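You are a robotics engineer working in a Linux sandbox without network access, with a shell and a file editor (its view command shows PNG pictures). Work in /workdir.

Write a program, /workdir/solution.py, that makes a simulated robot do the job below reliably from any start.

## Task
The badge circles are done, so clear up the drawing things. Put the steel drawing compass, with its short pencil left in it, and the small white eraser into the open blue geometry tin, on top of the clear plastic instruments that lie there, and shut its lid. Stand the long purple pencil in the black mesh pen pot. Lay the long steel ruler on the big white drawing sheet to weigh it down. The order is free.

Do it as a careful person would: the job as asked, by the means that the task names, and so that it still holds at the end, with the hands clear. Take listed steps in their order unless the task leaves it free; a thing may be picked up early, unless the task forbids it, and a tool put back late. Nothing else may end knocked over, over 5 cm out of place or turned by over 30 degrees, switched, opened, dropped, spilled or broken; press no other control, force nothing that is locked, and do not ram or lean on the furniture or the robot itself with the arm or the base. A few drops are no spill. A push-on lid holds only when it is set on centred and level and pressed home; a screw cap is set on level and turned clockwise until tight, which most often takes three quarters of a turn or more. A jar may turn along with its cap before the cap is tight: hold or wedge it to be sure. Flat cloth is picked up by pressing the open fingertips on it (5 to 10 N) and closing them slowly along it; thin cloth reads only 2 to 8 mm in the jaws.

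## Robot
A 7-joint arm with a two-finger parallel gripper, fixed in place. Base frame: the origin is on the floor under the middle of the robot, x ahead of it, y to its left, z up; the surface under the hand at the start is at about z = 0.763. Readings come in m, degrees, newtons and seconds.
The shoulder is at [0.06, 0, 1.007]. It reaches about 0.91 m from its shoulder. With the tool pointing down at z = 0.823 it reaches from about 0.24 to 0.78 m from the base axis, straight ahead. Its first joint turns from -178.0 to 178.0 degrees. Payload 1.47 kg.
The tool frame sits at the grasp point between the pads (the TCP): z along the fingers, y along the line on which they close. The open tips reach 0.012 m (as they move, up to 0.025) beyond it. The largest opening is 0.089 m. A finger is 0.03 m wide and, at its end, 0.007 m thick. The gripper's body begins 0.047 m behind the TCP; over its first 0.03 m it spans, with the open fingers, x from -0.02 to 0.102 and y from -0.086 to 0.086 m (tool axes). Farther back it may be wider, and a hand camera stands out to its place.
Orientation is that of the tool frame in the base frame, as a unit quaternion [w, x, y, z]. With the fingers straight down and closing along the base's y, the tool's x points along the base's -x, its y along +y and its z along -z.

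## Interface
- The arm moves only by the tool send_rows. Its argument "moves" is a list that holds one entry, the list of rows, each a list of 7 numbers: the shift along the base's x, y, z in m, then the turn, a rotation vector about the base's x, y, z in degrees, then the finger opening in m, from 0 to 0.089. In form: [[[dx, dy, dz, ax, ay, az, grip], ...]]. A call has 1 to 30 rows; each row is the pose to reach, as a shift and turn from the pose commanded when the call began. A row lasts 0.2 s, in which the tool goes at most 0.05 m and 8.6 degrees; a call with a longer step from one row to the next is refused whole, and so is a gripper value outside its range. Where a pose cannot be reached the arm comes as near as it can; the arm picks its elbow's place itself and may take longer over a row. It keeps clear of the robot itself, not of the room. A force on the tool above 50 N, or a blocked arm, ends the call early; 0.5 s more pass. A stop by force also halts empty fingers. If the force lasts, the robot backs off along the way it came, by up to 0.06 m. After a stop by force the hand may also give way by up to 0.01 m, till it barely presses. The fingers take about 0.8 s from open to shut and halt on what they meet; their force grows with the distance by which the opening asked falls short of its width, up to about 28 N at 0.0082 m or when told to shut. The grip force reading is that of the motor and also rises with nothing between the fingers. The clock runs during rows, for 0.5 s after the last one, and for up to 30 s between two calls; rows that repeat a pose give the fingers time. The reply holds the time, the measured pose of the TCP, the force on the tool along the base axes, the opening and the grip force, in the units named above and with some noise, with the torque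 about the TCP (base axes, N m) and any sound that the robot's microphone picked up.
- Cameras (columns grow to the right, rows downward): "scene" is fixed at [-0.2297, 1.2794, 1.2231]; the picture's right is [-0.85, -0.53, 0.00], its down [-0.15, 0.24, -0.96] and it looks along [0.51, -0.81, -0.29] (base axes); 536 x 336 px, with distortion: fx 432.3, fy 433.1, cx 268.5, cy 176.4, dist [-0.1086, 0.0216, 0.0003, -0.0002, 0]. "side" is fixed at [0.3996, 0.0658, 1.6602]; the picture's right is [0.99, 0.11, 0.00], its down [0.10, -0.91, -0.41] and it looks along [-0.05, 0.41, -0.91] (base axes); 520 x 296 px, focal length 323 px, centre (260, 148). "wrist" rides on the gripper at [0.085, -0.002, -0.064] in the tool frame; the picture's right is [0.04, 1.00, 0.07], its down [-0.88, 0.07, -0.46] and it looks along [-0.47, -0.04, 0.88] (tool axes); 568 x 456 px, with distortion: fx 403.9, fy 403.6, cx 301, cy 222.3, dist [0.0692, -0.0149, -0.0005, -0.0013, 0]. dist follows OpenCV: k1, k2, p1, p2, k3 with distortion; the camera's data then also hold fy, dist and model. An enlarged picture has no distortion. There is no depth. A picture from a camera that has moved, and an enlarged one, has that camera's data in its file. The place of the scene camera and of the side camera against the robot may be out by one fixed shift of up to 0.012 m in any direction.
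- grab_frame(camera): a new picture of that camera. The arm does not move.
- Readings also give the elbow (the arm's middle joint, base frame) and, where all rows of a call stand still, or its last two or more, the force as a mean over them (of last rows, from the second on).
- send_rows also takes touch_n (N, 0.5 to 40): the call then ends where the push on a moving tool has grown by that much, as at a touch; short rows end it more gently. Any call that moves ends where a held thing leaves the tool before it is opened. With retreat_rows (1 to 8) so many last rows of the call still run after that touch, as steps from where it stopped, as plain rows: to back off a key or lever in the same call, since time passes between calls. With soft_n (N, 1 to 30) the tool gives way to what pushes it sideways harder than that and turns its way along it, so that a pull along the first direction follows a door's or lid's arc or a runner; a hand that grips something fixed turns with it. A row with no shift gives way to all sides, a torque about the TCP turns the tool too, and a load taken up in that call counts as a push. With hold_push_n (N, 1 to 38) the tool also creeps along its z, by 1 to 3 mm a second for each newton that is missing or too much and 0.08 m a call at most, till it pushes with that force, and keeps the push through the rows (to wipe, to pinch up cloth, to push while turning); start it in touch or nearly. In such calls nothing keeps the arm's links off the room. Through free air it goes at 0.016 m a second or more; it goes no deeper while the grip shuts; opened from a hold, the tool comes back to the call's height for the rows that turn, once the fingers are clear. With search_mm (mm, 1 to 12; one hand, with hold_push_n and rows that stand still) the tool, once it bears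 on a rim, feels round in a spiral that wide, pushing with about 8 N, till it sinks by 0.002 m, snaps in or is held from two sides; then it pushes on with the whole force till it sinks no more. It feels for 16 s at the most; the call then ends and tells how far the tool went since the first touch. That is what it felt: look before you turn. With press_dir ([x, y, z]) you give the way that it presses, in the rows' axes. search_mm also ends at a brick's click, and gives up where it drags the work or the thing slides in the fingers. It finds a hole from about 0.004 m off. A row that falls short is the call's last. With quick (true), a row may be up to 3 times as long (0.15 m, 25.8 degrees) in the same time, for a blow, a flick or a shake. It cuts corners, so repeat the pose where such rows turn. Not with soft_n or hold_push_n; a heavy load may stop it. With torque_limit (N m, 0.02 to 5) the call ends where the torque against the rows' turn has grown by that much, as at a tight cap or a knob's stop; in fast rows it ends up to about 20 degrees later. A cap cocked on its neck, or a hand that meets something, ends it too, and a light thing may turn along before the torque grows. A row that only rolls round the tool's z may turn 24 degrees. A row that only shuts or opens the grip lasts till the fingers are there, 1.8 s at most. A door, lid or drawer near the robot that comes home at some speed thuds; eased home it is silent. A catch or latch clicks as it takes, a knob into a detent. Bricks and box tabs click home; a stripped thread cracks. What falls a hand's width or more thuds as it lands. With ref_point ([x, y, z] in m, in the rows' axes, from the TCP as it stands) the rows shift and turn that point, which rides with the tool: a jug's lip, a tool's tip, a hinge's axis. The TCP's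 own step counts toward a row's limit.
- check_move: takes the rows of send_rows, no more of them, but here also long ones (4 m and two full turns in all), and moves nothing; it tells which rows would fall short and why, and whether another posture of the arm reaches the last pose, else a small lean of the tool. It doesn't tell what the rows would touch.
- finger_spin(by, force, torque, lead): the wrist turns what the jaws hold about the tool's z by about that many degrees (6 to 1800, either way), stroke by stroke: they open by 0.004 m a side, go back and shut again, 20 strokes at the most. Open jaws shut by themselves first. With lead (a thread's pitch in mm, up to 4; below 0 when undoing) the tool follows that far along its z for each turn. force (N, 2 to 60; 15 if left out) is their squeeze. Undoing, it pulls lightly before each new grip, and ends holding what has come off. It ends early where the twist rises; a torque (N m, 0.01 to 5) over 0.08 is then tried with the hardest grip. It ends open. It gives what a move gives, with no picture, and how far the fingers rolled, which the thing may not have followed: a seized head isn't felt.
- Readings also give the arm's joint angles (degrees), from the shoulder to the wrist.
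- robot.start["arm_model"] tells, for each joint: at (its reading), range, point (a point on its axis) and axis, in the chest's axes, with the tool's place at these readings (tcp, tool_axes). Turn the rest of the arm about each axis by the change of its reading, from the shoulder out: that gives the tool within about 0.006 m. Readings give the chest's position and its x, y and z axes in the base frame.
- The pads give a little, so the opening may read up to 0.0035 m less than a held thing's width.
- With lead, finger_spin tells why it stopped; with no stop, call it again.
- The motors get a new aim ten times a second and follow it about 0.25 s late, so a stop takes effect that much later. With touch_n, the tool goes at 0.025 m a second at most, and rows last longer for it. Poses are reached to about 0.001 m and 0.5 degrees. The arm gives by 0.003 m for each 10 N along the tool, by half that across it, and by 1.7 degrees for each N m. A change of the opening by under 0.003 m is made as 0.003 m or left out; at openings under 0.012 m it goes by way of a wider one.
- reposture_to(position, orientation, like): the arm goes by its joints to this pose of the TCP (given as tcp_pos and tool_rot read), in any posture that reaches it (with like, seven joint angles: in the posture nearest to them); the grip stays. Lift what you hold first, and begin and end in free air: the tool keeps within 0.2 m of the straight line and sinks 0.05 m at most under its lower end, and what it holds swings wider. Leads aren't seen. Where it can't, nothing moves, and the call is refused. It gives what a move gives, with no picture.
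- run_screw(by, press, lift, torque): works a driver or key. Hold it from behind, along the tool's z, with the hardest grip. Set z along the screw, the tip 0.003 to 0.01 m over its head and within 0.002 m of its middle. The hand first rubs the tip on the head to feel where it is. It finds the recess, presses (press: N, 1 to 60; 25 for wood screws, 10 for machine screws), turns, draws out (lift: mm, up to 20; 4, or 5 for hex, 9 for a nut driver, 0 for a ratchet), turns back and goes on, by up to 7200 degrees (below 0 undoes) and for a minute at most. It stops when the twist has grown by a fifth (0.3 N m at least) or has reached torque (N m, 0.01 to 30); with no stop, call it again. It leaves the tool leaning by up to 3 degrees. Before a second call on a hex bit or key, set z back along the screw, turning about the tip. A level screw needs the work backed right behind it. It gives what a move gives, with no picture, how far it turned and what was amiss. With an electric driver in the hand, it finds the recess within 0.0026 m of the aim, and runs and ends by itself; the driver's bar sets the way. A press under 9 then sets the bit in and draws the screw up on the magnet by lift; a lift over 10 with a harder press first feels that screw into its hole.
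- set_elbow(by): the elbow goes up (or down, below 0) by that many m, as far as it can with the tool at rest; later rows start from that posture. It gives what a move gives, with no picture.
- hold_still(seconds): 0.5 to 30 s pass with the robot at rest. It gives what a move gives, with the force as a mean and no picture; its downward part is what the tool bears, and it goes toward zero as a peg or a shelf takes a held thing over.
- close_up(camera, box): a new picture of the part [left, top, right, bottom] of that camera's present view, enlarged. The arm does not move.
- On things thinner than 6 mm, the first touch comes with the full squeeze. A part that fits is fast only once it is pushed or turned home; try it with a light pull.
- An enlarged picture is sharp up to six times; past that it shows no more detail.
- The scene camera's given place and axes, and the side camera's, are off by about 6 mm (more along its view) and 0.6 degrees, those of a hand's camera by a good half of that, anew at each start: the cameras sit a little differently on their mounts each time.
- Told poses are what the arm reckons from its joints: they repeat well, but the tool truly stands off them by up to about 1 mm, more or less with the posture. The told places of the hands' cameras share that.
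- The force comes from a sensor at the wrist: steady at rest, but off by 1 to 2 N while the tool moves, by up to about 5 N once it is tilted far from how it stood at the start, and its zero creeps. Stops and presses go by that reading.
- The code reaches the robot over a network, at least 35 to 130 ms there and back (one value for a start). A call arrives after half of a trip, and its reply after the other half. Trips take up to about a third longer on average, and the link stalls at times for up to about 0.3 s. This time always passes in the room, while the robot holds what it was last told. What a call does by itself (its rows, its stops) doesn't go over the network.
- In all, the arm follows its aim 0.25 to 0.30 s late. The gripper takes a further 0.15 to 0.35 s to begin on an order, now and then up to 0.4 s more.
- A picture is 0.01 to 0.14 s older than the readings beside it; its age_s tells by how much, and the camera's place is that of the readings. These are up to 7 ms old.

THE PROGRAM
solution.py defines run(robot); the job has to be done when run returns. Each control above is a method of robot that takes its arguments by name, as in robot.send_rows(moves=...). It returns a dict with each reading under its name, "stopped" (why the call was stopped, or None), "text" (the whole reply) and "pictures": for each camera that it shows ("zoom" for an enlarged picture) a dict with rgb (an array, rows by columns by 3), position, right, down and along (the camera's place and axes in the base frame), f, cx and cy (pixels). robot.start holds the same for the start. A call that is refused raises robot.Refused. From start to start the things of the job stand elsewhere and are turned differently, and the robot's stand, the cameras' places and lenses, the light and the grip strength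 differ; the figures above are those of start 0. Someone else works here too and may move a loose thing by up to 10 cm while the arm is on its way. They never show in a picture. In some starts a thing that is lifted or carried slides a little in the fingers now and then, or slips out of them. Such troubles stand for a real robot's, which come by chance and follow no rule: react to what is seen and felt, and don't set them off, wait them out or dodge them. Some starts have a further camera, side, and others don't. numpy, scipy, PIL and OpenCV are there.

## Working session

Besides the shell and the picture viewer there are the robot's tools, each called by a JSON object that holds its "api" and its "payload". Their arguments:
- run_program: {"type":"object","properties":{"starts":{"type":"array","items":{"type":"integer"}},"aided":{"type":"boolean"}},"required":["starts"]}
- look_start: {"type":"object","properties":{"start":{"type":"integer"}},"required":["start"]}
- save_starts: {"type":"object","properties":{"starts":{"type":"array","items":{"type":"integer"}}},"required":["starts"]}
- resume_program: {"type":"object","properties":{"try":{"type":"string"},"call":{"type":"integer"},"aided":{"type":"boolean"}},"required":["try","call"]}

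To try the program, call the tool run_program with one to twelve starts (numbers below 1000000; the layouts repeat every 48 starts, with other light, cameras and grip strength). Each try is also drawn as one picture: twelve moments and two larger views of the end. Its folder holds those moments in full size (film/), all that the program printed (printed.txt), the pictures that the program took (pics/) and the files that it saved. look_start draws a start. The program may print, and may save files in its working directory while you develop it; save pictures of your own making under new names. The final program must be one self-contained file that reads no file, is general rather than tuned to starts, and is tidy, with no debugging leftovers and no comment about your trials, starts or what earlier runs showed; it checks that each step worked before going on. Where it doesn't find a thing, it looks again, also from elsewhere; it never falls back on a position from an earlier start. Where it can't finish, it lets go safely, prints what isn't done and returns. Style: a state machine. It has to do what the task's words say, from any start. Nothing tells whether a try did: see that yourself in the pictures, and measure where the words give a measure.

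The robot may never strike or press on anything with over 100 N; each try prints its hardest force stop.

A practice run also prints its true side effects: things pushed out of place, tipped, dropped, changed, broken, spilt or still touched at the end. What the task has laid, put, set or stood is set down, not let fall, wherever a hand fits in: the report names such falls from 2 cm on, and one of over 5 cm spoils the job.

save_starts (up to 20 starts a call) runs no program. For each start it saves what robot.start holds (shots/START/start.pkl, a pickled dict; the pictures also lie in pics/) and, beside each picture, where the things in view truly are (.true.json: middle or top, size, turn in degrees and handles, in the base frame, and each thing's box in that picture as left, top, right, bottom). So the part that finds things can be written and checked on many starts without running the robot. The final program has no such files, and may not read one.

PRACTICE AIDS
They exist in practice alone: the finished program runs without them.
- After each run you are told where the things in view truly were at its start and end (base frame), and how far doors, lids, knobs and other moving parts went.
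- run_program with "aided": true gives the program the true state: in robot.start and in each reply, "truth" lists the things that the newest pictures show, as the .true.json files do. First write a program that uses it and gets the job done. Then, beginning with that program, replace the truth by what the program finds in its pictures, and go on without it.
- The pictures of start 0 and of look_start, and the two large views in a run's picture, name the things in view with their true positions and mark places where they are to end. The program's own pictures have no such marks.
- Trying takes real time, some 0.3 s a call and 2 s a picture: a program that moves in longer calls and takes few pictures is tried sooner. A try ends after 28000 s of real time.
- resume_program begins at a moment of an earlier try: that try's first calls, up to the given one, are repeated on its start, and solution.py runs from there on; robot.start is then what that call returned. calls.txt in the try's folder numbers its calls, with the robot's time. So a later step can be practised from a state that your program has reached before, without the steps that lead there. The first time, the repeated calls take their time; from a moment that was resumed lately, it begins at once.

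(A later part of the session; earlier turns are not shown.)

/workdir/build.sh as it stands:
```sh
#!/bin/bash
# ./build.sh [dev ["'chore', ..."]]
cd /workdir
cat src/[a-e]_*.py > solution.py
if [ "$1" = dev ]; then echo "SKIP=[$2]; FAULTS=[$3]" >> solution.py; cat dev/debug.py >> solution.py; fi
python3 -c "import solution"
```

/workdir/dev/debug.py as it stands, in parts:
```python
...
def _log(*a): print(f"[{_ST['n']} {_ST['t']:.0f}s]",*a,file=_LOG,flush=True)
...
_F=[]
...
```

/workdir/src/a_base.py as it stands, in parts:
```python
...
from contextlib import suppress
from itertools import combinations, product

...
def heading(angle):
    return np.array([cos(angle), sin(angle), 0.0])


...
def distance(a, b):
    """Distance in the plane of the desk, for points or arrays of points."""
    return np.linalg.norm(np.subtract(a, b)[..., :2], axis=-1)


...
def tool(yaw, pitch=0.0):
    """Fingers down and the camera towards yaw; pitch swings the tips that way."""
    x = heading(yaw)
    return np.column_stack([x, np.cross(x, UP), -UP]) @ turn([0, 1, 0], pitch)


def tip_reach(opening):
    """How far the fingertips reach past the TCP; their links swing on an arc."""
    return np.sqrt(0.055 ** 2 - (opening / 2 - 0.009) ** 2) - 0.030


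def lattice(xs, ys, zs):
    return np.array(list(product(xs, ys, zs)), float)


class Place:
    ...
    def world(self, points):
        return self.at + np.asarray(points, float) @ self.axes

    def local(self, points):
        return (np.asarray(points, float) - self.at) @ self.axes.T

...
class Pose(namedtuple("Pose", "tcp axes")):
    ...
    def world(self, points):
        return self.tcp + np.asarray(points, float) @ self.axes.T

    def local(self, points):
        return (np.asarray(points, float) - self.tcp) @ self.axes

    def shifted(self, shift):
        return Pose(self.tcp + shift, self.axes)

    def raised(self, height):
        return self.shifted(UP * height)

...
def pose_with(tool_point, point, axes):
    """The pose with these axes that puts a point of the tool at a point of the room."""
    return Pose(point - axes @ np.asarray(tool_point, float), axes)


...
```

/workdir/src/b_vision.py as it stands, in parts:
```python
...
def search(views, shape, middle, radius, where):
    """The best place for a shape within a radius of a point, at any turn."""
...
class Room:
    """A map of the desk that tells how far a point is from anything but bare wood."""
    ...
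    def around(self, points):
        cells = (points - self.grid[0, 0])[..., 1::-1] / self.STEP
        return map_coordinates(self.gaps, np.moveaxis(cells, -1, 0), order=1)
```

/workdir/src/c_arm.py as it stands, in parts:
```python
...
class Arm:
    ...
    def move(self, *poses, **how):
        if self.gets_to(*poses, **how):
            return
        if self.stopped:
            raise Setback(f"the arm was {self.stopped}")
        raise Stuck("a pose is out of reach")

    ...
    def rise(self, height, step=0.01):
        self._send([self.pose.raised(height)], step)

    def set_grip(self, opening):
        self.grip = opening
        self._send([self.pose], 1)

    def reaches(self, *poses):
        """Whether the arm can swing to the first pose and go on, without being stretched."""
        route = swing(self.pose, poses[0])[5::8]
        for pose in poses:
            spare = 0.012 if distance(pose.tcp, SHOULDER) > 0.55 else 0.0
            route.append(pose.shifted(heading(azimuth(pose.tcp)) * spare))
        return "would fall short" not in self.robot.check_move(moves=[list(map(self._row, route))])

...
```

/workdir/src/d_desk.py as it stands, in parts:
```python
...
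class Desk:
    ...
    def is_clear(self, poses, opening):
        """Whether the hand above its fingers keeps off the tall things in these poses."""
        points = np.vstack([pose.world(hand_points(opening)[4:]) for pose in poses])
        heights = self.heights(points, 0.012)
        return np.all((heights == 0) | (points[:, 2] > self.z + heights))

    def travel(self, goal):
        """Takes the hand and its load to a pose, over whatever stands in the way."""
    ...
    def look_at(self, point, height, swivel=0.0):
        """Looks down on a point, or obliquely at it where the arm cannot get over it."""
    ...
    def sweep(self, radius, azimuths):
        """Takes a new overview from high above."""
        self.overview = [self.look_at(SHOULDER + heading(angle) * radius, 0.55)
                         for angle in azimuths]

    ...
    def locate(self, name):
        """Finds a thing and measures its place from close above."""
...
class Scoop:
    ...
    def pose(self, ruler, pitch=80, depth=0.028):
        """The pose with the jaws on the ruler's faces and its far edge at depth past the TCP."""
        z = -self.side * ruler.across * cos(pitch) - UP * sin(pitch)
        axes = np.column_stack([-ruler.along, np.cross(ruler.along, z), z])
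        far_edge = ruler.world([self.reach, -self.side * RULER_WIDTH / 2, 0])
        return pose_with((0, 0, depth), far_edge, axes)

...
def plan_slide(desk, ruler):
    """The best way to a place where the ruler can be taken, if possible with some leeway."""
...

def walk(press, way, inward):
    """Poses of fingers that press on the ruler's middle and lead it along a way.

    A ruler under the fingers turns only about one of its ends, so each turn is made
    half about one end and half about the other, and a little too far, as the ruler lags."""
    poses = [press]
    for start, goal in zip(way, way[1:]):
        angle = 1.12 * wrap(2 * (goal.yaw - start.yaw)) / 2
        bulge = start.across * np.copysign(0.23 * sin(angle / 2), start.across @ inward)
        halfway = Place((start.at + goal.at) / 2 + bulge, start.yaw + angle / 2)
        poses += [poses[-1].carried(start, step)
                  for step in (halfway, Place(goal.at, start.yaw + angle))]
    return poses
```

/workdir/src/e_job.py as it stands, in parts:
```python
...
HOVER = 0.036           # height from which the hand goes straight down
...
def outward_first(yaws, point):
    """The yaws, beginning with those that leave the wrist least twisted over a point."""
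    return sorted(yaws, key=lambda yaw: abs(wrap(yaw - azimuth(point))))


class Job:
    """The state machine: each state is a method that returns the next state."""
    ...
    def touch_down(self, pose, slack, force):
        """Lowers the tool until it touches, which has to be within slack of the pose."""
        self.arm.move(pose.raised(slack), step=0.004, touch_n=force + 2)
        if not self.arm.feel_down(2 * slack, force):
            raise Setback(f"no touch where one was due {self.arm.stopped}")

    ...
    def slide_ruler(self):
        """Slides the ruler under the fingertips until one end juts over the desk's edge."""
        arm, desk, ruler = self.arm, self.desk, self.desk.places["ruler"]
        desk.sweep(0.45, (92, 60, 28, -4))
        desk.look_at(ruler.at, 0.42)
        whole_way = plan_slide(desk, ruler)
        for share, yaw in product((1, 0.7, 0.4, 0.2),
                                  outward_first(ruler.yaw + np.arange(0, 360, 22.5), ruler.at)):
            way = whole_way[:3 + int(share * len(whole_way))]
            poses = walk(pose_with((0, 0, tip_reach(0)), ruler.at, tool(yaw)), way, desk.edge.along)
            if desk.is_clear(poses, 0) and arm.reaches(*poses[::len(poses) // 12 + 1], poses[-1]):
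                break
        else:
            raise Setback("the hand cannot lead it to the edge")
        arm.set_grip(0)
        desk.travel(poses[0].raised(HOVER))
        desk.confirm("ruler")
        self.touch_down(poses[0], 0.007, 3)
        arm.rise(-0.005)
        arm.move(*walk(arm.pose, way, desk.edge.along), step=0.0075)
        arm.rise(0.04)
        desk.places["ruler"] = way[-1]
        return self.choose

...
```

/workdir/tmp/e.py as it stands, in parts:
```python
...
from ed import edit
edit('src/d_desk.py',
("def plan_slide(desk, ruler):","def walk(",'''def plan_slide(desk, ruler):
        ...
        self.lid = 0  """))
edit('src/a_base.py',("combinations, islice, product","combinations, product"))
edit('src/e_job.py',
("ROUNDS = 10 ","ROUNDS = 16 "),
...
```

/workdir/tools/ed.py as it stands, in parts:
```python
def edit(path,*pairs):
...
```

View /workdir/runs/027_start115/film.png

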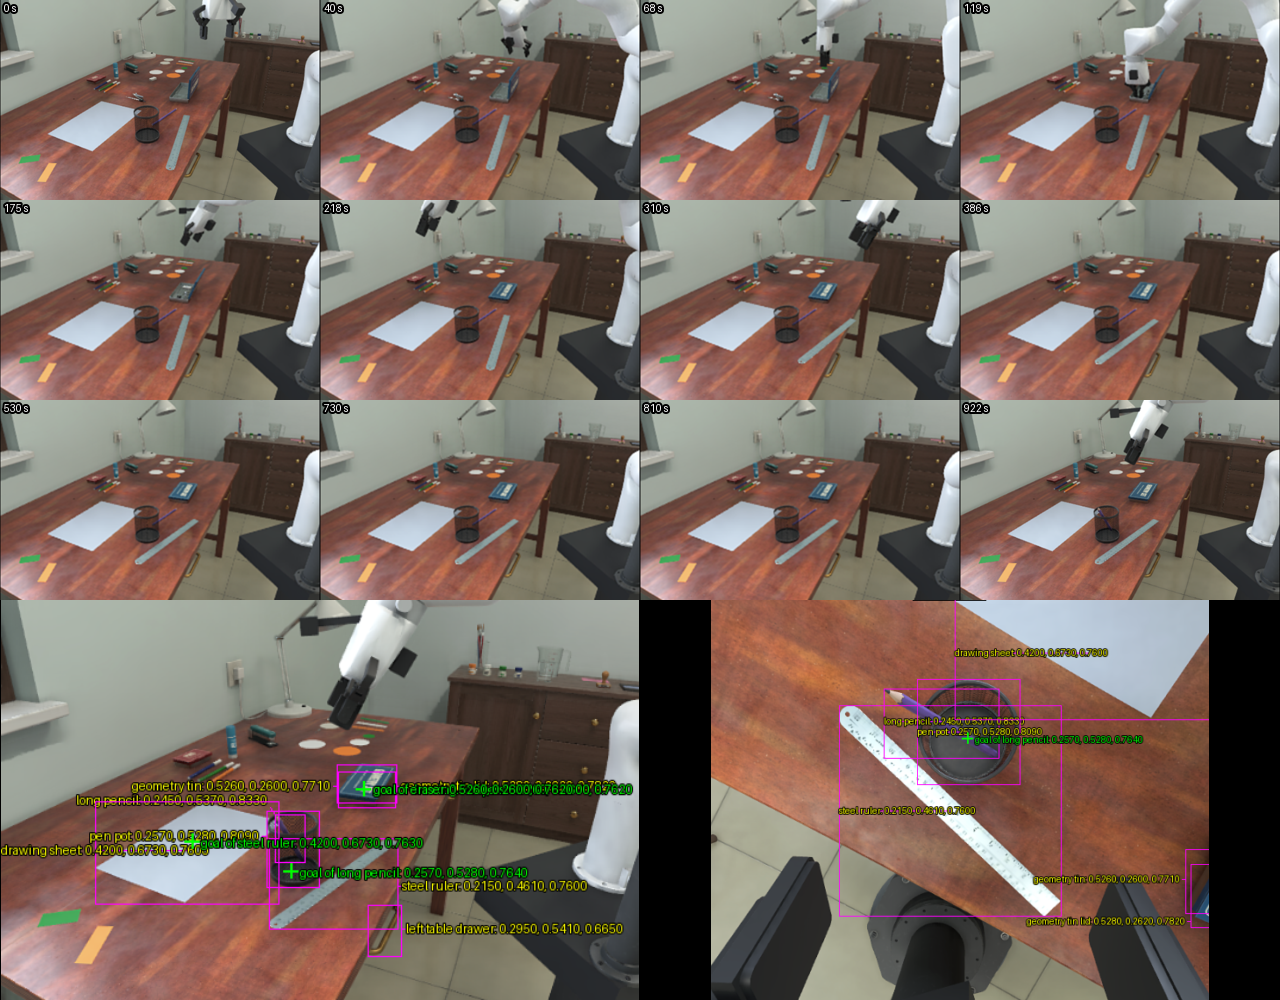

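```bash
cd /workdir && for d in runs/0{15,16,17,18,19,20,21,22,23,24,25,26,27}_*; do [ -f $d/log.txt ] && grep -H 'MOVED' $d/log.txt; done | python3 -c "
import sys,re,numpy as np
for l in sys.stdin:
    m=re.search(r'runs/(\S+)/log.txt:(\[.*?\]) MOVED (.*?) \[(.*?)\] now \[(.*?)\] tcp (.*?) last seen at call (\d+)',l)
    if not m: continue
    d=np.array(m[4].split(),float)
    if np.linalg.norm(d[:2])>0.03 and abs(d[2])<0.002: print(m[1],m[2],m[3],d,m[6],m[7])
" | head -50; grep -l FAULT runs/*/log.txt | cut -d/ -f2 | cut -d_ -f1 | uniq -c
```

```text
016_start1 [14 19s] large paper disc [0.094 0.076 0.   ] [0.6097, 0.059, 0.926] 14
016_start1 [15 29s] large paper disc [-0.094 -0.076  0.   ] [0.6095, 0.0592, 0.9264] 14
016_start1 [15 29s] large paper disc [0.094 0.076 0.   ] [0.6095, 0.0592, 0.9264] 15
016_start1 [16 30s] large paper disc [-0.094 -0.076  0.   ] None 15
016_start1 [16 30s] large paper disc [0.094 0.076 0.   ] None 16
016_start1 [17 30s] large paper disc [-0.094 -0.076  0.   ] [0.5936, 0.1429, 0.9271] 16
016_start1 [17 30s] large paper disc [0.094 0.076 0.   ] [0.5936, 0.1429, 0.9271] 17
016_start1 [18 36s] large paper disc [-0.094 -0.076  0.   ] [0.5936, 0.1425, 0.9271] 17
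016_start1 [18 36s] large paper disc [0.094 0.076 0.   ] [0.5936, 0.1425, 0.9271] 18
016_start1 [19 37s] large paper disc [-0.094 -0.076  0.   ] None 18
016_start1 [19 37s] large paper disc [0.094 0.076 0.   ] None 19
016_start1 [20 37s] large paper disc [-0.094 -0.076  0.   ] [0.6459, 0.1087, 0.8043] 19
016_start1 [20 37s] large paper disc [0.094 0.076 0.   ] [0.6459, 0.1087, 0.8043] 20
016_start1 [21 45s] large paper disc [-0.094 -0.076  0.   ] [0.6463, 0.109, 0.7795] 20
016_start1 [21 45s] large paper disc [0.094 0.076 0.   ] [0.6463, 0.109, 0.7795] 21
016_start1 [22 49s] large paper disc [-0.094 -0.076  0.   ] [0.6456, 0.1086, 0.8188] 21
016_start1 [22 49s] large paper disc [0.094 0.076 0.   ] [0.6456, 0.1086, 0.8188] 22
016_start1 [23 51s] large paper disc [-0.094 -0.076  0.   ] [0.4759, 0.1804, 1.0177] 22
016_start1 [68 137s] large paper disc [0.094 0.076 0.   ] [0.708, 0.2894, 0.8146] 68
016_start1 [69 141s] large paper disc [-0.094 -0.076  0.   ] [0.7079, 0.2895, 0.8146] 68
016_start1 [69 141s] large paper disc [0.094 0.076 0.   ] [0.7079, 0.2895, 0.8146] 69
016_start1 [70 142s] large paper disc [-0.094 -0.076  0.   ] None 69
016_start1 [70 142s] large paper disc [0.094 0.076 0.   ] None 70
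016_start1 [71 142s] large paper disc [-0.094 -0.076  0.   ] [0.708, 0.2892, 0.7842] 70
016_start1 [71 142s] large paper disc [0.094 0.076 0.   ] [0.708, 0.2892, 0.7842] 71
016_start1 [72 145s] large paper disc [-0.094 -0.076  0.   ] [0.7083, 0.2891, 0.7783] 71
016_start1 [72 145s] large paper disc [0.094 0.076 0.   ] [0.7083, 0.2891, 0.7783] 72
016_start1 [73 148s] large paper disc [-0.094 -0.076  0.   ] [0.7085, 0.289, 0.7807] 72
016_start1 [73 148s] large paper disc [0.094 0.076 0.   ] [0.7085, 0.289, 0.7807] 73
016_start1 [74 149s] large paper disc [-0.094 -0.076  0.   ] [0.7082, 0.2891, 0.7802] 73
016_start1 [74 149s] large paper disc [0.094 0.076 0.   ] [0.7082, 0.2891, 0.7802] 74
016_start1 [75 150s] large paper disc [-0.094 -0.076  0.   ] [0.7081, 0.2895, 0.8163] 74
016_start1 [75 150s] large paper disc [0.094 0.076 0.   ] [0.7081, 0.2895, 0.8163] 75
016_start1 [76 152s] large paper disc [-0.094 -0.076  0.   ] None 75
016_start1 [76 152s] large paper disc [0.094 0.076 0.   ] None 76
016_start1 [77 152s] large paper disc [-0.094 -0.076  0.   ] [0.6006, 0.2456, 0.8183] 76
016_start1 [190 352s] paper offcut [-0.077 -0.058  0.   ] [0.3004, 0.6723, 0.819] 190
016_start1 [190 352s] sketch pen [0.03  0.025 0.   ] [0.3004, 0.6723, 0.819] 190
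016_start1 [191 357s] paper offcut [0.077 0.058 0.   ] [0.3005, 0.672, 0.8191] 190
016_start1 [191 357s] paper offcut [-0.077 -0.058  0.   ] [0.3005, 0.672, 0.8191] 191
016_start1 [191 357s] sketch pen [-0.053 -0.044  0.   ] [0.3005, 0.672, 0.8191] 190
016_start1 [191 357s] sketch pen [0.03  0.025 0.   ] [0.3005, 0.672, 0.8191] 191
016_start1 [192 358s] paper offcut [0.077 0.058 0.   ] None 191
016_start1 [192 358s] paper offcut [-0.077 -0.058  0.   ] None 192
016_start1 [192 358s] sketch pen [-0.053 -0.044  0.   ] None 191
016_start1 [192 358s] sketch pen [0.03  0.025 0.   ] None 192
016_start1 [193 358s] paper offcut [0.077 0.058 0.   ] [0.302, 0.6728, 0.7996] 192
016_start1 [193 358s] paper offcut [-0.077 -0.058  0.   ] [0.302, 0.6728, 0.7996] 193
016_start1 [193 358s] sketch pen [-0.053 -0.044  0.   ] [0.302, 0.6728, 0.7996] 192
016_start1 [193 358s] sketch pen [0.03  0.025 0.   ] [0.302, 0.6728, 0.7996] 193
      2 021
      5 022Traceback (most recent call last):
  File "<string>", line 7, in <module>
    if np.linalg.norm(d[:2])>0.03 and abs(d[2])<0.002: print(m[1],m[2],m[3],d,m[6],m[7])
                                                       ~~~~~^^^^^^^^^^^^^^^^^^^^^^^^^^^^
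BrokenPipeError: [Errno 32] Broken pipe
```

```bash
cd /workdir && grep '^\[1[45][0-9] ' runs/027_start115/log.txt | cut -c1-200 | sed -n 1,22p; echo; grep '^\[1[56][0-9] ' runs/027_start113/log.txt | cut -c1-250; cat tools/walks.py; cat tools/walk2.py
```

```text
[142 256s]    . send_rows 1  [0.1844, 0.3588, 1.0825] w 0.0 f [-0.4, 0.5, -0.6]   q [52, -43, 14, 143, 16, 52, -12]  
[143 260s]    . send_rows 17  [0.2088, 0.4294, 0.8199] w 0.0 f [-0.6, 0.7, -0.8]   q [32, 14, 40, 131, -14, 40, 94]  
[144 261s]    . send_rows 2  [0.2085, 0.4294, 0.8198] w 0.0 f [-0.6, 0.6, -0.8]   q [32, 14, 40, 131, -14, 40, 94]  
[145 261s]  confirm ruler at [0.2092 0.4288] yaw 145 err 1.7mm -0d score 0.23 seen 0.25 known off 1
[146 263s]    . send_rows 8 5 [0.2097, 0.4295, 0.791] w 0.0 f [-0.8, 0.7, -0.2]   q [34, 18, 37, 131, -18, 36, 97]  
[147 266s]    . send_rows 15 3 [0.2093, 0.4297, 0.7845] w 0.0 f [-0.6, 0.5, -0.3]   q [34, 19, 36, 131, -19, 35, 98] stopped in row 9: the force on the tool changed by as much as was aske 
[148 267s]    . send_rows 1  [0.2098, 0.4303, 0.7842] w 0.0 f [-1.7, -3.5, 10.2]   q [34, 19, 36, 131, -20, 35, 98]  
[149 273s]    . send_rows 27  [0.1963, 0.3988, 0.7843] w 0.0 f [0.7, 2.4, 7.7]   q [38, 12, 33, 139, -13, 31, 123]  
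[150 274s]    . send_rows 5  [0.1935, 0.3952, 0.8191] w 0.0 f [-0.8, 0.5, -0.7]   q [36, 6, 35, 139, -5, 37, 117]  
[150 274s] STATE choose ruler
[150 274s] STATE look_at_sheet ruler
[151 279s]    . send_rows 22  [0.3857, 0.607, 1.1035] w 0.0884 f [-0.7, 0.5, -0.9]   q [34, 26, 37, 76, -20, 56, 11]  
[152 281s]    . reposture_to 0  [0.3851, 0.6062, 1.1035] w 0.0884 f [-0.3, 0.7, -0.8]   q [61, 21, 1, 78, -1, 53, 0]  
[153 282s]    . send_rows 2  [0.3856, 0.6063, 1.1026] w 0.0884 f [-0.4, 0.7, -0.8]   q [61, 21, 2, 78, -1, 53, 0]  
[154 282s]  seek look_at_sheet sheet at [0.4209 0.6727] yaw 132 err 1.3mm -0d score 0.92 seen 1.00
[154 282s] STATE size_up_ruler ruler
[155 286s]    . send_rows 14  [0.2132, 0.3737, 1.0824] w 0.0884 f [-0.3, 0.7, -0.7]   q [64, -36, 3, 140, 3, 48, -2]  
[156 287s]    . send_rows 2  [0.2134, 0.3739, 1.0828] w 0.0884 f [-0.5, 0.7, -0.6]   q [64, -36, 3, 140, 3, 48, -2]  
[157 287s]  seek size_up_ruler ruler at [0.1947 0.3973] yaw 119 err 1.0mm -0d score 0.78 seen 1.00
[157 287s] STATE slide_ruler ruler
[158 291s]    . send_rows 11  [0.0468, 0.3742, 1.2132] w 0.0884 f [-0.6, 0.3, -0.7]   q [76, -39, 9, 120, 10, 70, -8]  
[159 292s]    . send_rows 2  [0.0472, 0.3742, 1.2131] w 0.0884 f [-0.6, 0.4, -0.7]   q [76, -39, 9, 120, 10, 70, -8]  

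[150 281s] STATE pick_ruler ruler
[151 286s]    . send_rows 13  [0.2033, 0.3112, 0.835] w 0.0447 f [0.2, -0.2, 0.1]   q [55, -15, 8, 159, 18, 29, 35]  
[152 288s]    . send_rows 2  [0.2035, 0.3113, 0.8354] w 0.0447 f [0.2, -0.2, 0.0]   q [55, -15, 8, 159, 18, 29, 35]  
[153 288s]  confirm ruler at [0.2804 0.323 ] yaw 14 err 0.6mm 0d score 0.24 seen 0.46 known off 0
[154 291s]    . send_rows 11  [0.2188, 0.2547, 0.7684] w 0.0447 f [0.2, -0.4, 0.2]   q [87, 14, -61, 166, 99, 69, -80]  
[155 293s]    . send_rows 9 5 [0.2072, 0.2967, 0.7684] w 0.0447 f [0.3, -0.2, 0.2]   q [94, 14, -56, 164, 109, 66, -77]  
[156 294s]    . send_rows 1  [0.2073, 0.2966, 0.7684] w 0.02 f [0.1, -0.3, 0.1]   q [94, 14, -56, 164, 109, 66, -77]  
[157 294s] MOVED steel ruler [ 0.    -0.001  0.008] now [0.281, 0.322, 0.772] tcp [0.2073, 0.2981, 0.7739] last seen at call 156
[157 296s]    . send_rows 1  [0.2073, 0.2981, 0.7739] w 0.0008 f [-0.4, 0.5, 5.1]   q [94, 12, -56, 165, 109, 64, -77]  
[158 297s]    . send_rows 1  [0.2073, 0.2979, 0.7739] w 0.0008 f [-0.4, 0.2, 5.4]   q [94, 12, -56, 165, 109, 64, -77]  
[159 300s]    . send_rows 13  [0.2036, 0.3106, 0.8236] w 0.0008 f [0.1, -0.3, -0.6] [0.04, 0.06, -0.01] in hand [78.  0.  6.] q [66, -13, -3, 160, 13, 26, 38]  
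[159 300s] STATE lay_ruler ruler
[160 300s]    unreachable would fall short: row 3, 4 (row 3: the arm is stretched; short by 0.009 m and 0.0 degrees; no clear posture reaches the last pose from here; it does w
[161 300s]    unreachable would fall short: row 3, 4 (row 3: the arm is stretched; short by 0.029 m and 6.0 degrees; no clear posture reaches the last pose from here; it does w
[162 300s]    unreachable would fall short: row 3, 4 (row 3: the arm is stretched; short by 0.098 m and 17.0 degrees; no clear posture reaches the last pose from here)
[163 300s]    unreachable would fall short: row 4, 5 (row 4: the arm is stretched; short by 0.11 m and 34.0 degrees; no clear posture reaches the last pose from here)
[165 306s]    . send_rows 23  [0.335, 0.7018, 0.8173] w 0.0 f [0.2, -0.3, -0.3] [0.04, 0.04, -0.01] in hand [72. 22. 48.] q [70, 54, -3, 68, 10, 40, 71] stopped in row 23: the held thing left the tool; the commanded pose is 
[165 306s] PRINT ruler: the arm was stopped in row 23: the held thing left the tool; the commanded pose is now the measured one
[165 306s] STATE recover ruler
[166 307s]    . send_rows 1  [0.335, 0.7018, 0.8172] w 0.0 f [0.2, -0.5, 0.1] [0.06, 0.03, -0.01] in hand [72. 22. 48.] q [70, 54, -3, 68, 10, 39, 71]  
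[167 308s]    . send_rows 3  [0.3347, 0.7018, 0.8382] w 0.0 f [0.1, -0.1, -0.2]   q [70, 52, -3, 67, 10, 42, 72]  
[167 308s] STATE choose ruler
[167 308s] STATE look_at_sheet ruler
[168 313s]    . send_rows 15  [0.377, 0.6181, 1.1069] w 0.0889 f [0.0, -0.3, 0.2]   q [57, 23, 7, 75, -4, 55, 2]  
[169 314s]    . send_rows 2  [0.3769, 0.6181, 1.1066] w 0.0889 f [0.1, -0.3, 0.2]   q [57, 23, 7, 75, -4, 55, 2]  
import sys; sys.path.insert(0,'/workdir/tools')
from rv import *
import re
for r in runs(sys.argv[1]):
    V=pickle.load(open(f'/workdir/runs/{r}/data.pkl','rb'))['views']
    m=re.search(r'edge (\S+) (\S+)',open(f'/workdir/runs/{r}/log.txt').read()); E=Place(heading(float(m[2]))*float(m[1]),float(m[2])); out=[]
    for i,v in enumerate(V):
        if v['tag']=='slide_ruler' and v['sub']=='confirm ruler':
            a=v['truth']['steel ruler']; nx=next(w for w in V[i+1:] if w['sub']=='locate ruler'); b=nx['truth']['steel ruler']; g=nx['known']['ruler']
            w=lambda x:wrap(2*x)/2
            out.append(f"asked {w(g[1]-a['yaw']):.0f} got {w(b['yaw']-a['yaw']):.0f} len {distance(a['centre'],g[0])*100:.0f}cm -> al {w(b['yaw']-E.yaw):.0f} in {E.local(b['centre'])[0]*1000:.0f} e {E.local(b['centre'])[1]*100:.0f}")
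    print(r[4:],' | '.join(out))
import sys; sys.path.insert(0,'/workdir/tools')
from rv import *
import re
rows=[]
for p in sys.argv[1].split():
  for r in runs(p):
    V=pickle.load(open(f'/workdir/runs/{r}/data.pkl','rb'))['views']; L=open(f'/workdir/runs/{r}/log.txt').read()
    m=re.search(r'edge (\S+) (\S+)',L)
    if not m: continue
    E=Place(heading(float(m[2]))*float(m[1]),float(m[2]))
    for i,v in enumerate(V):
        if v['tag']=='slide_ruler' and v['sub']=='confirm ruler':
            seg=L[L.index(f"\n[{v['n']} "):]; seg=seg[:seg.index('STATE')]
            if 'PRINT' in seg: continue
            F=[eval(x) for x in re.findall(r' f (\[.*?\])',seg)]; Q=[eval(x) for x in re.findall(r' q (\[.*?\])',seg)]
            a=v['truth']['steel ruler']; nx=next(w for w in V[i+1:] if w['sub']=='locate ruler'); b=nx['truth']['steel ruler']; g=nx['known']['ruler']
            w=lambda x:wrap(2*x)/2; A=Place(a['centre'],a['yaw']); ask=w(g[1]-a['yaw']); got=w(b['yaw']-a['yaw'])
            if abs(ask)>20: rows.append((got/ask,r,ask,w(a['yaw']-E.yaw),E.local(a['centre'])[0]*1000,w(bearing(v['R'][:,0])-a['yaw'])*np.sign(ask),abs(A.local(v['p'])[1])*1000,F[2][2],F[-2][2],distance(a['centre'],g[0])*100,distance(b['centre'],g[0])*1000,distance(a['centre'],SHOULDER)))
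rows.sort()
print('ratio run ask al0 in0 finger off F0 F1 len poserr radius',len(rows))
for x in rows[:16]+rows[16::6]: print("%.2f %s %4.0f %4.0f %3.0f %4.0f %.1f %4.1f %4.1f %3.0f %3.0f %.2f"%x)
X=np.array([[x[0],x[5]] for x in rows])
for a in (-90,-67.5,-45,-22.5,0,22.5,45,67.5,90):
    s=X[np.abs(X[:,1]-a)<11,0]
    if len(s): print(a,len(s),np.median(s).round(2),s.min().round(2))
```

```bash
cd /workdir && grep -H 'send_rows.*left the tool' runs/0{15,16,17,18,19,20,23,24,25,26,27}_*/log.txt | cut -c1-290; for d in runs/0{15,16,17,18,19,20,23,24,25,26,27}_*; do [ -f $d/log.txt ] && grep -H 'MOVED' $d/log.txt; done | python3 -c "
import sys,re,numpy as np
for l in sys.stdin:
    m=re.search(r'runs/(\S+)/log.txt:(\[.*?\]) MOVED (.*?) \[(.*?)\] now \[(.*?)\] tcp (.*?) last seen at call (\d+)',l)
    if not m or m[3] not in ('drawing compass','eraser','long pencil','steel ruler','pen pot','geometry tin','drawing sheet'): continue
    d=np.array(m[4].split(),float)
    if np.linalg.norm(d[:2])>0.025 and abs(d[2])<0.002: print(m[1],m[2],m[3],d,m[6],m[7])
" | head -50; ls -d runs/0{15,16,17,18,19,20,23,24,25,26,27}_* | wc -l
```

```text
runs/017_start17/log.txt:[179 329s]    . send_rows 22  [0.196, 0.323, 0.8354] w 0.0 f [0.1, -0.3, 0.0] [0.05, 0.02, 0.0] in hand [81. 25. 71.] q [140, -61, -79, 153, -70, 60, 108] stopped in row 1: the held thing left the tool; the commanded pose is  
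runs/025_start69/log.txt:[178 316s]    . send_rows 18  [0.3877, 0.5372, 0.8176] w 0.0 f [0.1, 0.1, 0.0] [0.0, 0.02, -0.01] in hand [ 43. -50.  47.] q [44, 38, 20, 93, -27, 47, -23] stopped in row 18: the held thing left the tool; the commanded pose is 
runs/025_start76/log.txt:[219 356s]    . send_rows 13  [0.0705, 0.3169, 0.8142] w 0.0 f [0.1, 0.5, 0.0] [-0.08, 0.02, -0.03] in hand [ 73. -15.  52.] q [71, -8, 29, 154, -27, 44, 38] stopped in row 11: the held thing left the tool; the commanded pose is 
runs/026_start104/log.txt:[156 299s]    . send_rows 25  [0.4352, 0.1336, 0.8365] w 0.0 f [0.4, 0.5, 0.2] [-0.08, 0.04, 0.0] in hand [64. 39. 75.] q [-23, -4, 40, 145, 18, 35, 11] stopped in row 5: the held thing left the tool; the commanded pose is  
runs/026_start104/log.txt:[227 414s]    . send_rows 25  [0.4139, 0.637, 0.8109] w 0.0 f [0.3, 0.6, 0.2] [-0.09, 0.04, -0.02] in hand [115.  26.  50.] q [46, 58, 26, 61, -24, 55, 90] stopped in row 25: the held thing left the tool; the commanded pose is 
runs/027_start113/log.txt:[165 306s]    . send_rows 23  [0.335, 0.7018, 0.8173] w 0.0 f [0.2, -0.3, -0.3] [0.04, 0.04, -0.01] in hand [72. 22. 48.] q [70, 54, -3, 68, 10, 40, 71] stopped in row 23: the held thing left the tool; the commanded pose is 
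024_start69 [216 347s] long pencil [0.031 0.005 0.   ] [0.4066, 0.1072, 0.7869] 215
101grep: runs/019_*/log.txt: No such file or directory
```

```bash
cd /workdir && cat > tools/slides.py <<'E'
import glob,re,sys,numpy as np
for f in sorted(sum((glob.glob(f'/workdir/runs/{p}_*/log.txt') for p in sys.argv[1:]),[])):
    chore=None; prev=None; st=''
    for l in open(f):
        m=re.search(r'STATE (\S+) (\S+)',l)
        if m:
            st=m[1]
            if m[1]=='choose': prev=None
            chore=m[2]
        m=re.search(r'in hand \[(.*?)\](OLD)?',l)
        if m and not m[2]:
            w=float(re.search(r' w (\S+)',l)[1]); h=np.array(m[1].split(),float)
            if prev is not None and np.linalg.norm(h-prev[0])>3.5 and w<w0+0.003: print(f.split('/')[-2],l[:12],st,chore,prev[0],'->',h,w0,w,re.search(r'send_rows (\S+ \S*)',l)[1])
            if prev is None: w0=w
            prev=(h,w)
E
python3 tools/slides.py 017 018 020 023 024 025 026 027 | head -60; grep -H 'no longer' runs/0{15,16,17,18,20,23,24,25,26,27}_*/log.txt -B1 | grep 'known off [0-9][0-9]' | cut -c1-170
```

```text
017_start15 [194 343s]   lay_ruler ruler [90.  1. 26.] -> [90.  1. 31.] 0.0009 0.0009 18 
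017_start17 [179 329s]   lay_ruler ruler [82. 12. 59.] -> [81. 25. 71.] 0.0 0.0 22 
017_start17 [201 371s]   lay_ruler ruler [77.  0. 13.] -> [77.  0. 17.] 0.0007 0.0007 22 
017_start5 [172 328s]   lay_ruler ruler [84.  0. 22.] -> [85.  0. 26.] 0.0008 0.0008 22 
018_start18 [204 368s]   lay_ruler ruler [84.  0. 23.] -> [85.  1. 28.] 0.0009 0.0009 5 4.5
018_start18 [205 370s]   lay_ruler ruler [85.  1. 28.] -> [84. -0. 32.] 0.0009 0.0009 30 2.5
020_start20 [173 341s]   lay_ruler ruler [101.  -1.  10.] -> [99. -1. 14.] 0.0008 0.0008 25 
020_start20 [177 351s]   lay_ruler ruler [99. -1. 14.] -> [99. -1. 10.] 0.0008 0.0008 30 2.5
023_start53 [163 303s]   lay_ruler ruler [80. -0.  7.] -> [82. -0. 11.] 0.0007 0.0007 24 
024_start53 [197 352s]   lay_ruler ruler [83. -0.  7.] -> [84.  0. 13.] 0.0007 0.0007 24 
024_start66 [167 304s]   lay_ruler ruler [84.  0.  7.] -> [85. -0. 14.] 0.0006 0.0006 23 
025_start69 [178 316s]   lay_ruler ruler [75. -0.  7.] -> [ 43. -50.  47.] 0.0007 0.0 18 
025_start75 [171 312s]   lay_ruler ruler [74. -0.  7.] -> [75. -0. 12.] 0.0007 0.0007 22 
026_start101 [163 308s]   lay_ruler ruler [82.  0.  7.] -> [83. -0. 13.] 0.0009 0.0009 24 
026_start104 [156 299s]   lay_ruler ruler [95. -0.  6.] -> [64. 39. 75.] 0.0008 0.0 25 
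026_start104 [227 414s]   lay_ruler ruler [97.  0.  5.] -> [115.  26.  50.] 0.0008 0.0 25 
026_start99 [152 287s]   lay_ruler ruler [95.  0.  6.] -> [96.  1. 12.] 0.0008 0.0008 18 
027_start113 [165 306s]   lay_ruler ruler [78.  0.  6.] -> [72. 22. 48.] 0.0008 0.0 23 
runs/024_start53/log.txt-[137 249s]  confirm ruler at [0.3124 0.2822] yaw 136 err 57.8mm 4d score 0.00 seen 0.62 known off 62
runs/024_start65/log.txt-[146 255s]  confirm ruler at [0.2644 0.3483] yaw 141 err 53.7mm 0d score -0.00 seen 0.51 known off 53
runs/026_start105/log.txt-[137 249s]  confirm ruler at [0.1837 0.4587] yaw 124 err 55.4mm 3d score -0.01 seen 0.68 known off 57
runs/027_start114/log.txt-[143 255s]  confirm ruler at [0.4337 0.1767] yaw 123 err 49.9mm 1d score 0.00 seen 0.42 known off 54
runs/027_start115/log.txt-[181 320s]  confirm ruler at [0.2012 0.3919] yaw 116 err 70.5mm -3d score -0.01 seen 0.49 known off 67
```

```bash
cd /workdir && cat tools/ed.py; python3 - <<'E'
import sys; sys.path.insert(0,'tools')
from ed import edit
edit('src/e_job.py',
('''        whole_way = plan_slide(desk, ruler)
        for share, yaw in product((1, 0.7, 0.4, 0.2),
                                  outward_first(ruler.yaw + np.arange(0, 360, 22.5), ruler.at)):
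            way = whole_way[:3 + int(share * len(whole_way))]
            poses = walk(pose_with((0, 0, tip_reach(0)), ruler.at, tool(yaw)), way, desk.edge.along)
''','''        yaws = outward_first(ruler.yaw + np.arange(0, 360, 22.5), ruler.at)
        for (point, way), yaw in product(legs(plan_slide(desk, ruler), desk.edge), yaws):
            poses = walk(pose_with((0, 0, tip_reach(0)), point, tool(yaw)), way, desk.edge.along)
'''))
edit('src/d_desk.py',
('''def walk(press, way, inward):
    """Poses of fingers that press on the ruler's middle and lead it along a way.
''','''def legs(way, edge):
    """Where to press on the ruler and how much of its way to lead it, the most useful first.

    Beside a tall thing the hand fits only off the ruler's middle, where it cannot turn it."""
    ruler = way[0]
    for share in (1, 0.7, 0.4, 0.2):
        yield ruler.at, way[:3 + int(share * len(way))]
    for point in lattice((0.09, -0.09, 0.13, -0.13), [0], [0]):
        straight = list(takewhile(lambda place: place.yaw == ruler.yaw
                                  and edge.local(place.world(point))[0] > 0.02, way[:12]))
        if len(straight) > 2:
            yield ruler.world(point), straight


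def walk(press, way, inward):
    """Poses of fingers that press on the ruler and lead it along a way.
'''))
edit('src/a_base.py',('import combinations, product','import combinations, product, takewhile'))
edit('dev/debug.py',('_F=[]\n','''_F=[]
_size=Job.size_up_ruler
def _push(j):
    if 'push ruler' not in _F or ('push late' in _F and not _ST.get('slid')): _ST['slid']=1; return _size(j)
    _F.remove('push ruler'); desk,arm=j.desk,j.arm; r=desk.locate('ruler'); desk.sweep(0.45,(92,60,28,-4)); desk.look_at(r.at,0.42)
    room=Room(desk.overview,desk.edge,r); spine=r.world(lattice(np.linspace(-.155,.155,41),[0],[0])); opts=[]
    for i in range(400):
        d=heading(_RNG.uniform(0,360))*_RNG.uniform(0.05,0.10)
        gaps=[room.around(spine+d*s).min()-0.013 for s in np.linspace(0.3,1,12)]
        if min(gaps)<0.001 or desk.edge.local(r.at+d)[0]<0.03: continue
        for off,yaw in product((0,0.09,-0.09,0.13,-0.13),outward_first(r.yaw+np.arange(0,360,45),r.at)[:6]):
            p=pose_with((0,0,tip_reach(0)),r.world([off,0,0]),tool(yaw)); P=[p.shifted(d*s) for s in (0,.5,1)]
            if desk.is_clear(P,0) and min(desk.edge.local(q.tcp)[0] for q in P)>0.02: opts.append((gaps[-1]+0.2*distance(r.at+d,desk.places['pot'].at),i,P,d)); break
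        if len(opts)>=8: break
    for _,_,P,d in sorted(opts):
        if arm.reaches(*P):
            _log('PRINT FAULT push',d); arm.set_grip(0); desk.travel(P[0].raised(HOVER)); j.touch_down(P[0],0.007,3); arm.rise(-0.005); arm.move(arm.pose.shifted(d),step=0.0075); arm.rise(0.04); break
    return j.choose
Job.size_up_ruler=_push
'''))
E
./build.sh dev "'compass','eraser','lid'" ""; grep -n '^ *18[0-3]' runs/027_start115/calls.txt | cut -c1-150
```

```text
def edit(path,*pairs):
    s=open('/workdir/'+path).read()
    for p in pairs:
        if len(p)==2:
            assert s.count(p[0])==1,(s.count(p[0]),p[0]); s=s.replace(*p)
        else:
            assert s.count(p[0])==1,(s.count(p[0]),p[0]); a=s.index(p[0]); b=s.index(p[1],a+1) if p[1] else len(s); s=s[:a]+p[2]+s[b:]
    open('/workdir/'+path,'w').write(s)
180:180 320.3 s send_rows
181:181 320.4 s grab_frame
182:182 321.6 s send_rows
183:183 325.8 s send_rows
```

{"api": "resume_program", "payload": {"try": "027_start115", "call": 183, "aided": true}}

```text
start 115: the program crashed; ended at 326 s after 0 calls; force stops 0; side effects: none; picture: runs/028_start115/film.png
truly, at the start (base frame, m): drawing compass middle [0.567, 0.472, 0.765], turned -46.0 degrees; geometry tin inside top [0.526, 0.259, 0.762], turned 139.0 degrees; eraser middle [0.767, 0.332, 0.766], turned 115.0 degrees; geometry tin lid middle [0.494, 0.222, 0.83], turned to 92.8 degrees (shut 0.0, open 115.0); long pencil middle [0.358, 0.42, 0.763], turned -58.0 degrees; pen pot top [0.257, 0.528, 0.764], turned 29.0 degrees; steel ruler middle [0.208, 0.43, 0.76], turned 145.0 degrees; drawing sheet middle [0.42, 0.673, 0.76], its own corners [[0.242, 0.712, 0.76], [0.443, 0.493, 0.76], [0.597, 0.635, 0.76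], [0.397, 0.854, 0.76]], 100% lying open; pen pot middle [0.257, 0.528, 0.809], turned 29.0 degrees; set square middle [0.485, 0.294, 0.762], turned 139.0 degrees; geometry tin middle [0.526, 0.259, 0.771], turned 139.0 degrees; protractor middle [0.555, 0.234, 0.762], turned 141.0 degrees
truly, at the end (base frame, m): drawing compass middle [0.511, 0.269, 0.768], turned -113.0 degrees; geometry tin inside top [0.526, 0.26, 0.762], turned 139.0 degrees; eraser middle [0.574, 0.22, 0.769], turned 49.0 degrees; geometry tin lid middle [0.528, 0.262, 0.782], turned to -0.0 degrees (shut 0.0, open 115.0); long pencil middle [0.358, 0.42, 0.763], turned -58.0 degrees; pen pot top [0.257, 0.528, 0.764], turned 29.0 degrees; steel ruler middle [0.215, 0.461, 0.76], turned 119.0 degrees; drawing sheet middle [0.42, 0.673, 0.76], its own corners [[0.242, 0.712, 0.76], [0.443, 0.493, 0.76], [0.597, 0.635, 0.76], [0.397, 0.854, 0.76]], 100% lying open; pen pot middle [0.257, 0.528, 0.809], turned 29.0 degrees
truly, parts that move: geometry tin lid turns from 0 (shut) to 115 (open) degrees: 92.8 at the start, -0 to 110.1 on the way, -0 at the end; right table drawer slides from 0 (shut) to 300 (open) mm: 0 at the start, 0 to 0 on the way, 0 at the end; compass head turns from 0 (shut) to 48 (open) degrees: 11.8 at the start, 11.8 to 11.8 on the way, 11.8 at the end; compass clamp nut turns from 0 (shut) to 180 (open) degrees: 0 at the start, 0 to 0 on the way, 0 at the end; compass needle leg turns from 6 (shut) to 90 (open) degrees: 23.6 at the start, 23.6 to 23.6 on the way, 23.6 at the end; stapler arm turns from 0 (shut) to 6 (open) degrees: -0 at the start, -0 to -0 on the way, -0 at the end; glue stick knob turns from 0 (shut) to 180 (open) degrees: -0 at the start, -0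 to -0 on the way, -0 at the end; left table drawer slides from 0 (shut) to 300 (open) mm: 0 at the start, 0 to 0 on the way, 0 at the end
Traceback (most recent call last):
  File "solution.py", line 1544, in run
    _RNG=np.random.default_rng(int(abs(np.sum(robot.start['pictures']['wrist']['position']))*1e5))
                                              ~~~~~~~~~~~~~~~~~~~~~~~^^^^^^^^^
KeyError: 'wrist'
```

```bash
cd /workdir && python3 - <<'E'
import sys; sys.path.insert(0,'tools')
from ed import edit
edit('dev/debug.py',("robot.start['pictures']['wrist']['position']","robot.start['pictures'].get('wrist',{}).get('position',1)"))
E
./build.sh dev "'compass','eraser','lid'" ""
```

```text
(no output)
```

{"api": "resume_program", "payload": {"try": "027_start115", "call": 183, "aided": true}}

```text
start 115: the program ran to its end; ended at 624 s after 165 calls; force stops 0; side effects: none; picture: runs/029_start115/film.png
truly, at the start (base frame, m): drawing compass middle [0.567, 0.472, 0.765], turned -46.0 degrees; geometry tin inside top [0.526, 0.259, 0.762], turned 139.0 degrees; eraser middle [0.767, 0.332, 0.766], turned 115.0 degrees; geometry tin lid middle [0.494, 0.222, 0.83], turned to 92.8 degrees (shut 0.0, open 115.0); long pencil middle [0.358, 0.42, 0.763], turned -58.0 degrees; pen pot top [0.257, 0.528, 0.764], turned 29.0 degrees; steel ruler middle [0.208, 0.43, 0.76], turned 145.0 degrees; drawing sheet middle [0.42, 0.673, 0.76], its own corners [[0.242, 0.712, 0.76], [0.443, 0.493, 0.76], [0.597, 0.635, 0.76], [0.397, 0.854, 0.76]], 100% lying open; pen pot middle [0.257, 0.528, 0.809], turned 29.0 degrees; set square middle [0.485, 0.294, 0.762], turned 139.0 degrees; geometry tin middle [0.526, 0.259, 0.771], turned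 139.0 degrees; protractor middle [0.555, 0.234, 0.762], turned 141.0 degrees
truly, at the end (base frame, m): geometry tin inside top [0.526, 0.26, 0.762], turned 139.0 degrees; geometry tin lid middle [0.528, 0.262, 0.782], turned to -0.0 degrees (shut 0.0, open 115.0); long pencil middle [0.245, 0.536, 0.833], turned 140.0 degrees; pen pot top [0.257, 0.528, 0.764], turned 29.0 degrees; steel ruler middle [0.434, 0.674, 0.761], turned 106.0 degrees; drawing sheet middle [0.421, 0.673, 0.76], its own corners [[0.243, 0.71, 0.76], [0.445, 0.493, 0.76], [0.599, 0.636, 0.76], [0.396, 0.854, 0.76]], 100% lying open; pen pot middle [0.257, 0.528, 0.809], turned 29.0 degrees; left table drawer middle [0.295, 0.541, 0.665], slid to 0.0 (shut 0.0, open 0.3); geometry tin middle [0.526, 0.26, 0.771], turned 139.0 degrees
truly, parts that move: geometry tin lid turns from 0 (shut) to 115 (open) degrees: 92.8 at the start, -0 to 92.8 on the way, -0 at the end; right table drawer slides from 0 (shut) to 300 (open) mm: 0 at the start, 0 to 0 on the way, 0 at the end; left table drawer slides from 0 (shut) to 300 (open) mm: 0 at the start, 0 to 0 on the way, 0 at the end
```

```bash
cd /workdir; python3 tools/walks.py '029*'; ./build.sh dev "'compass','eraser'" "'push ruler','push late|none'"
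```

```text
start115 asked -0 got 1 len 4cm -> al 76 in 51 e 18 | asked -31 got -29 len 4cm -> al 47 in 33 e 15
```

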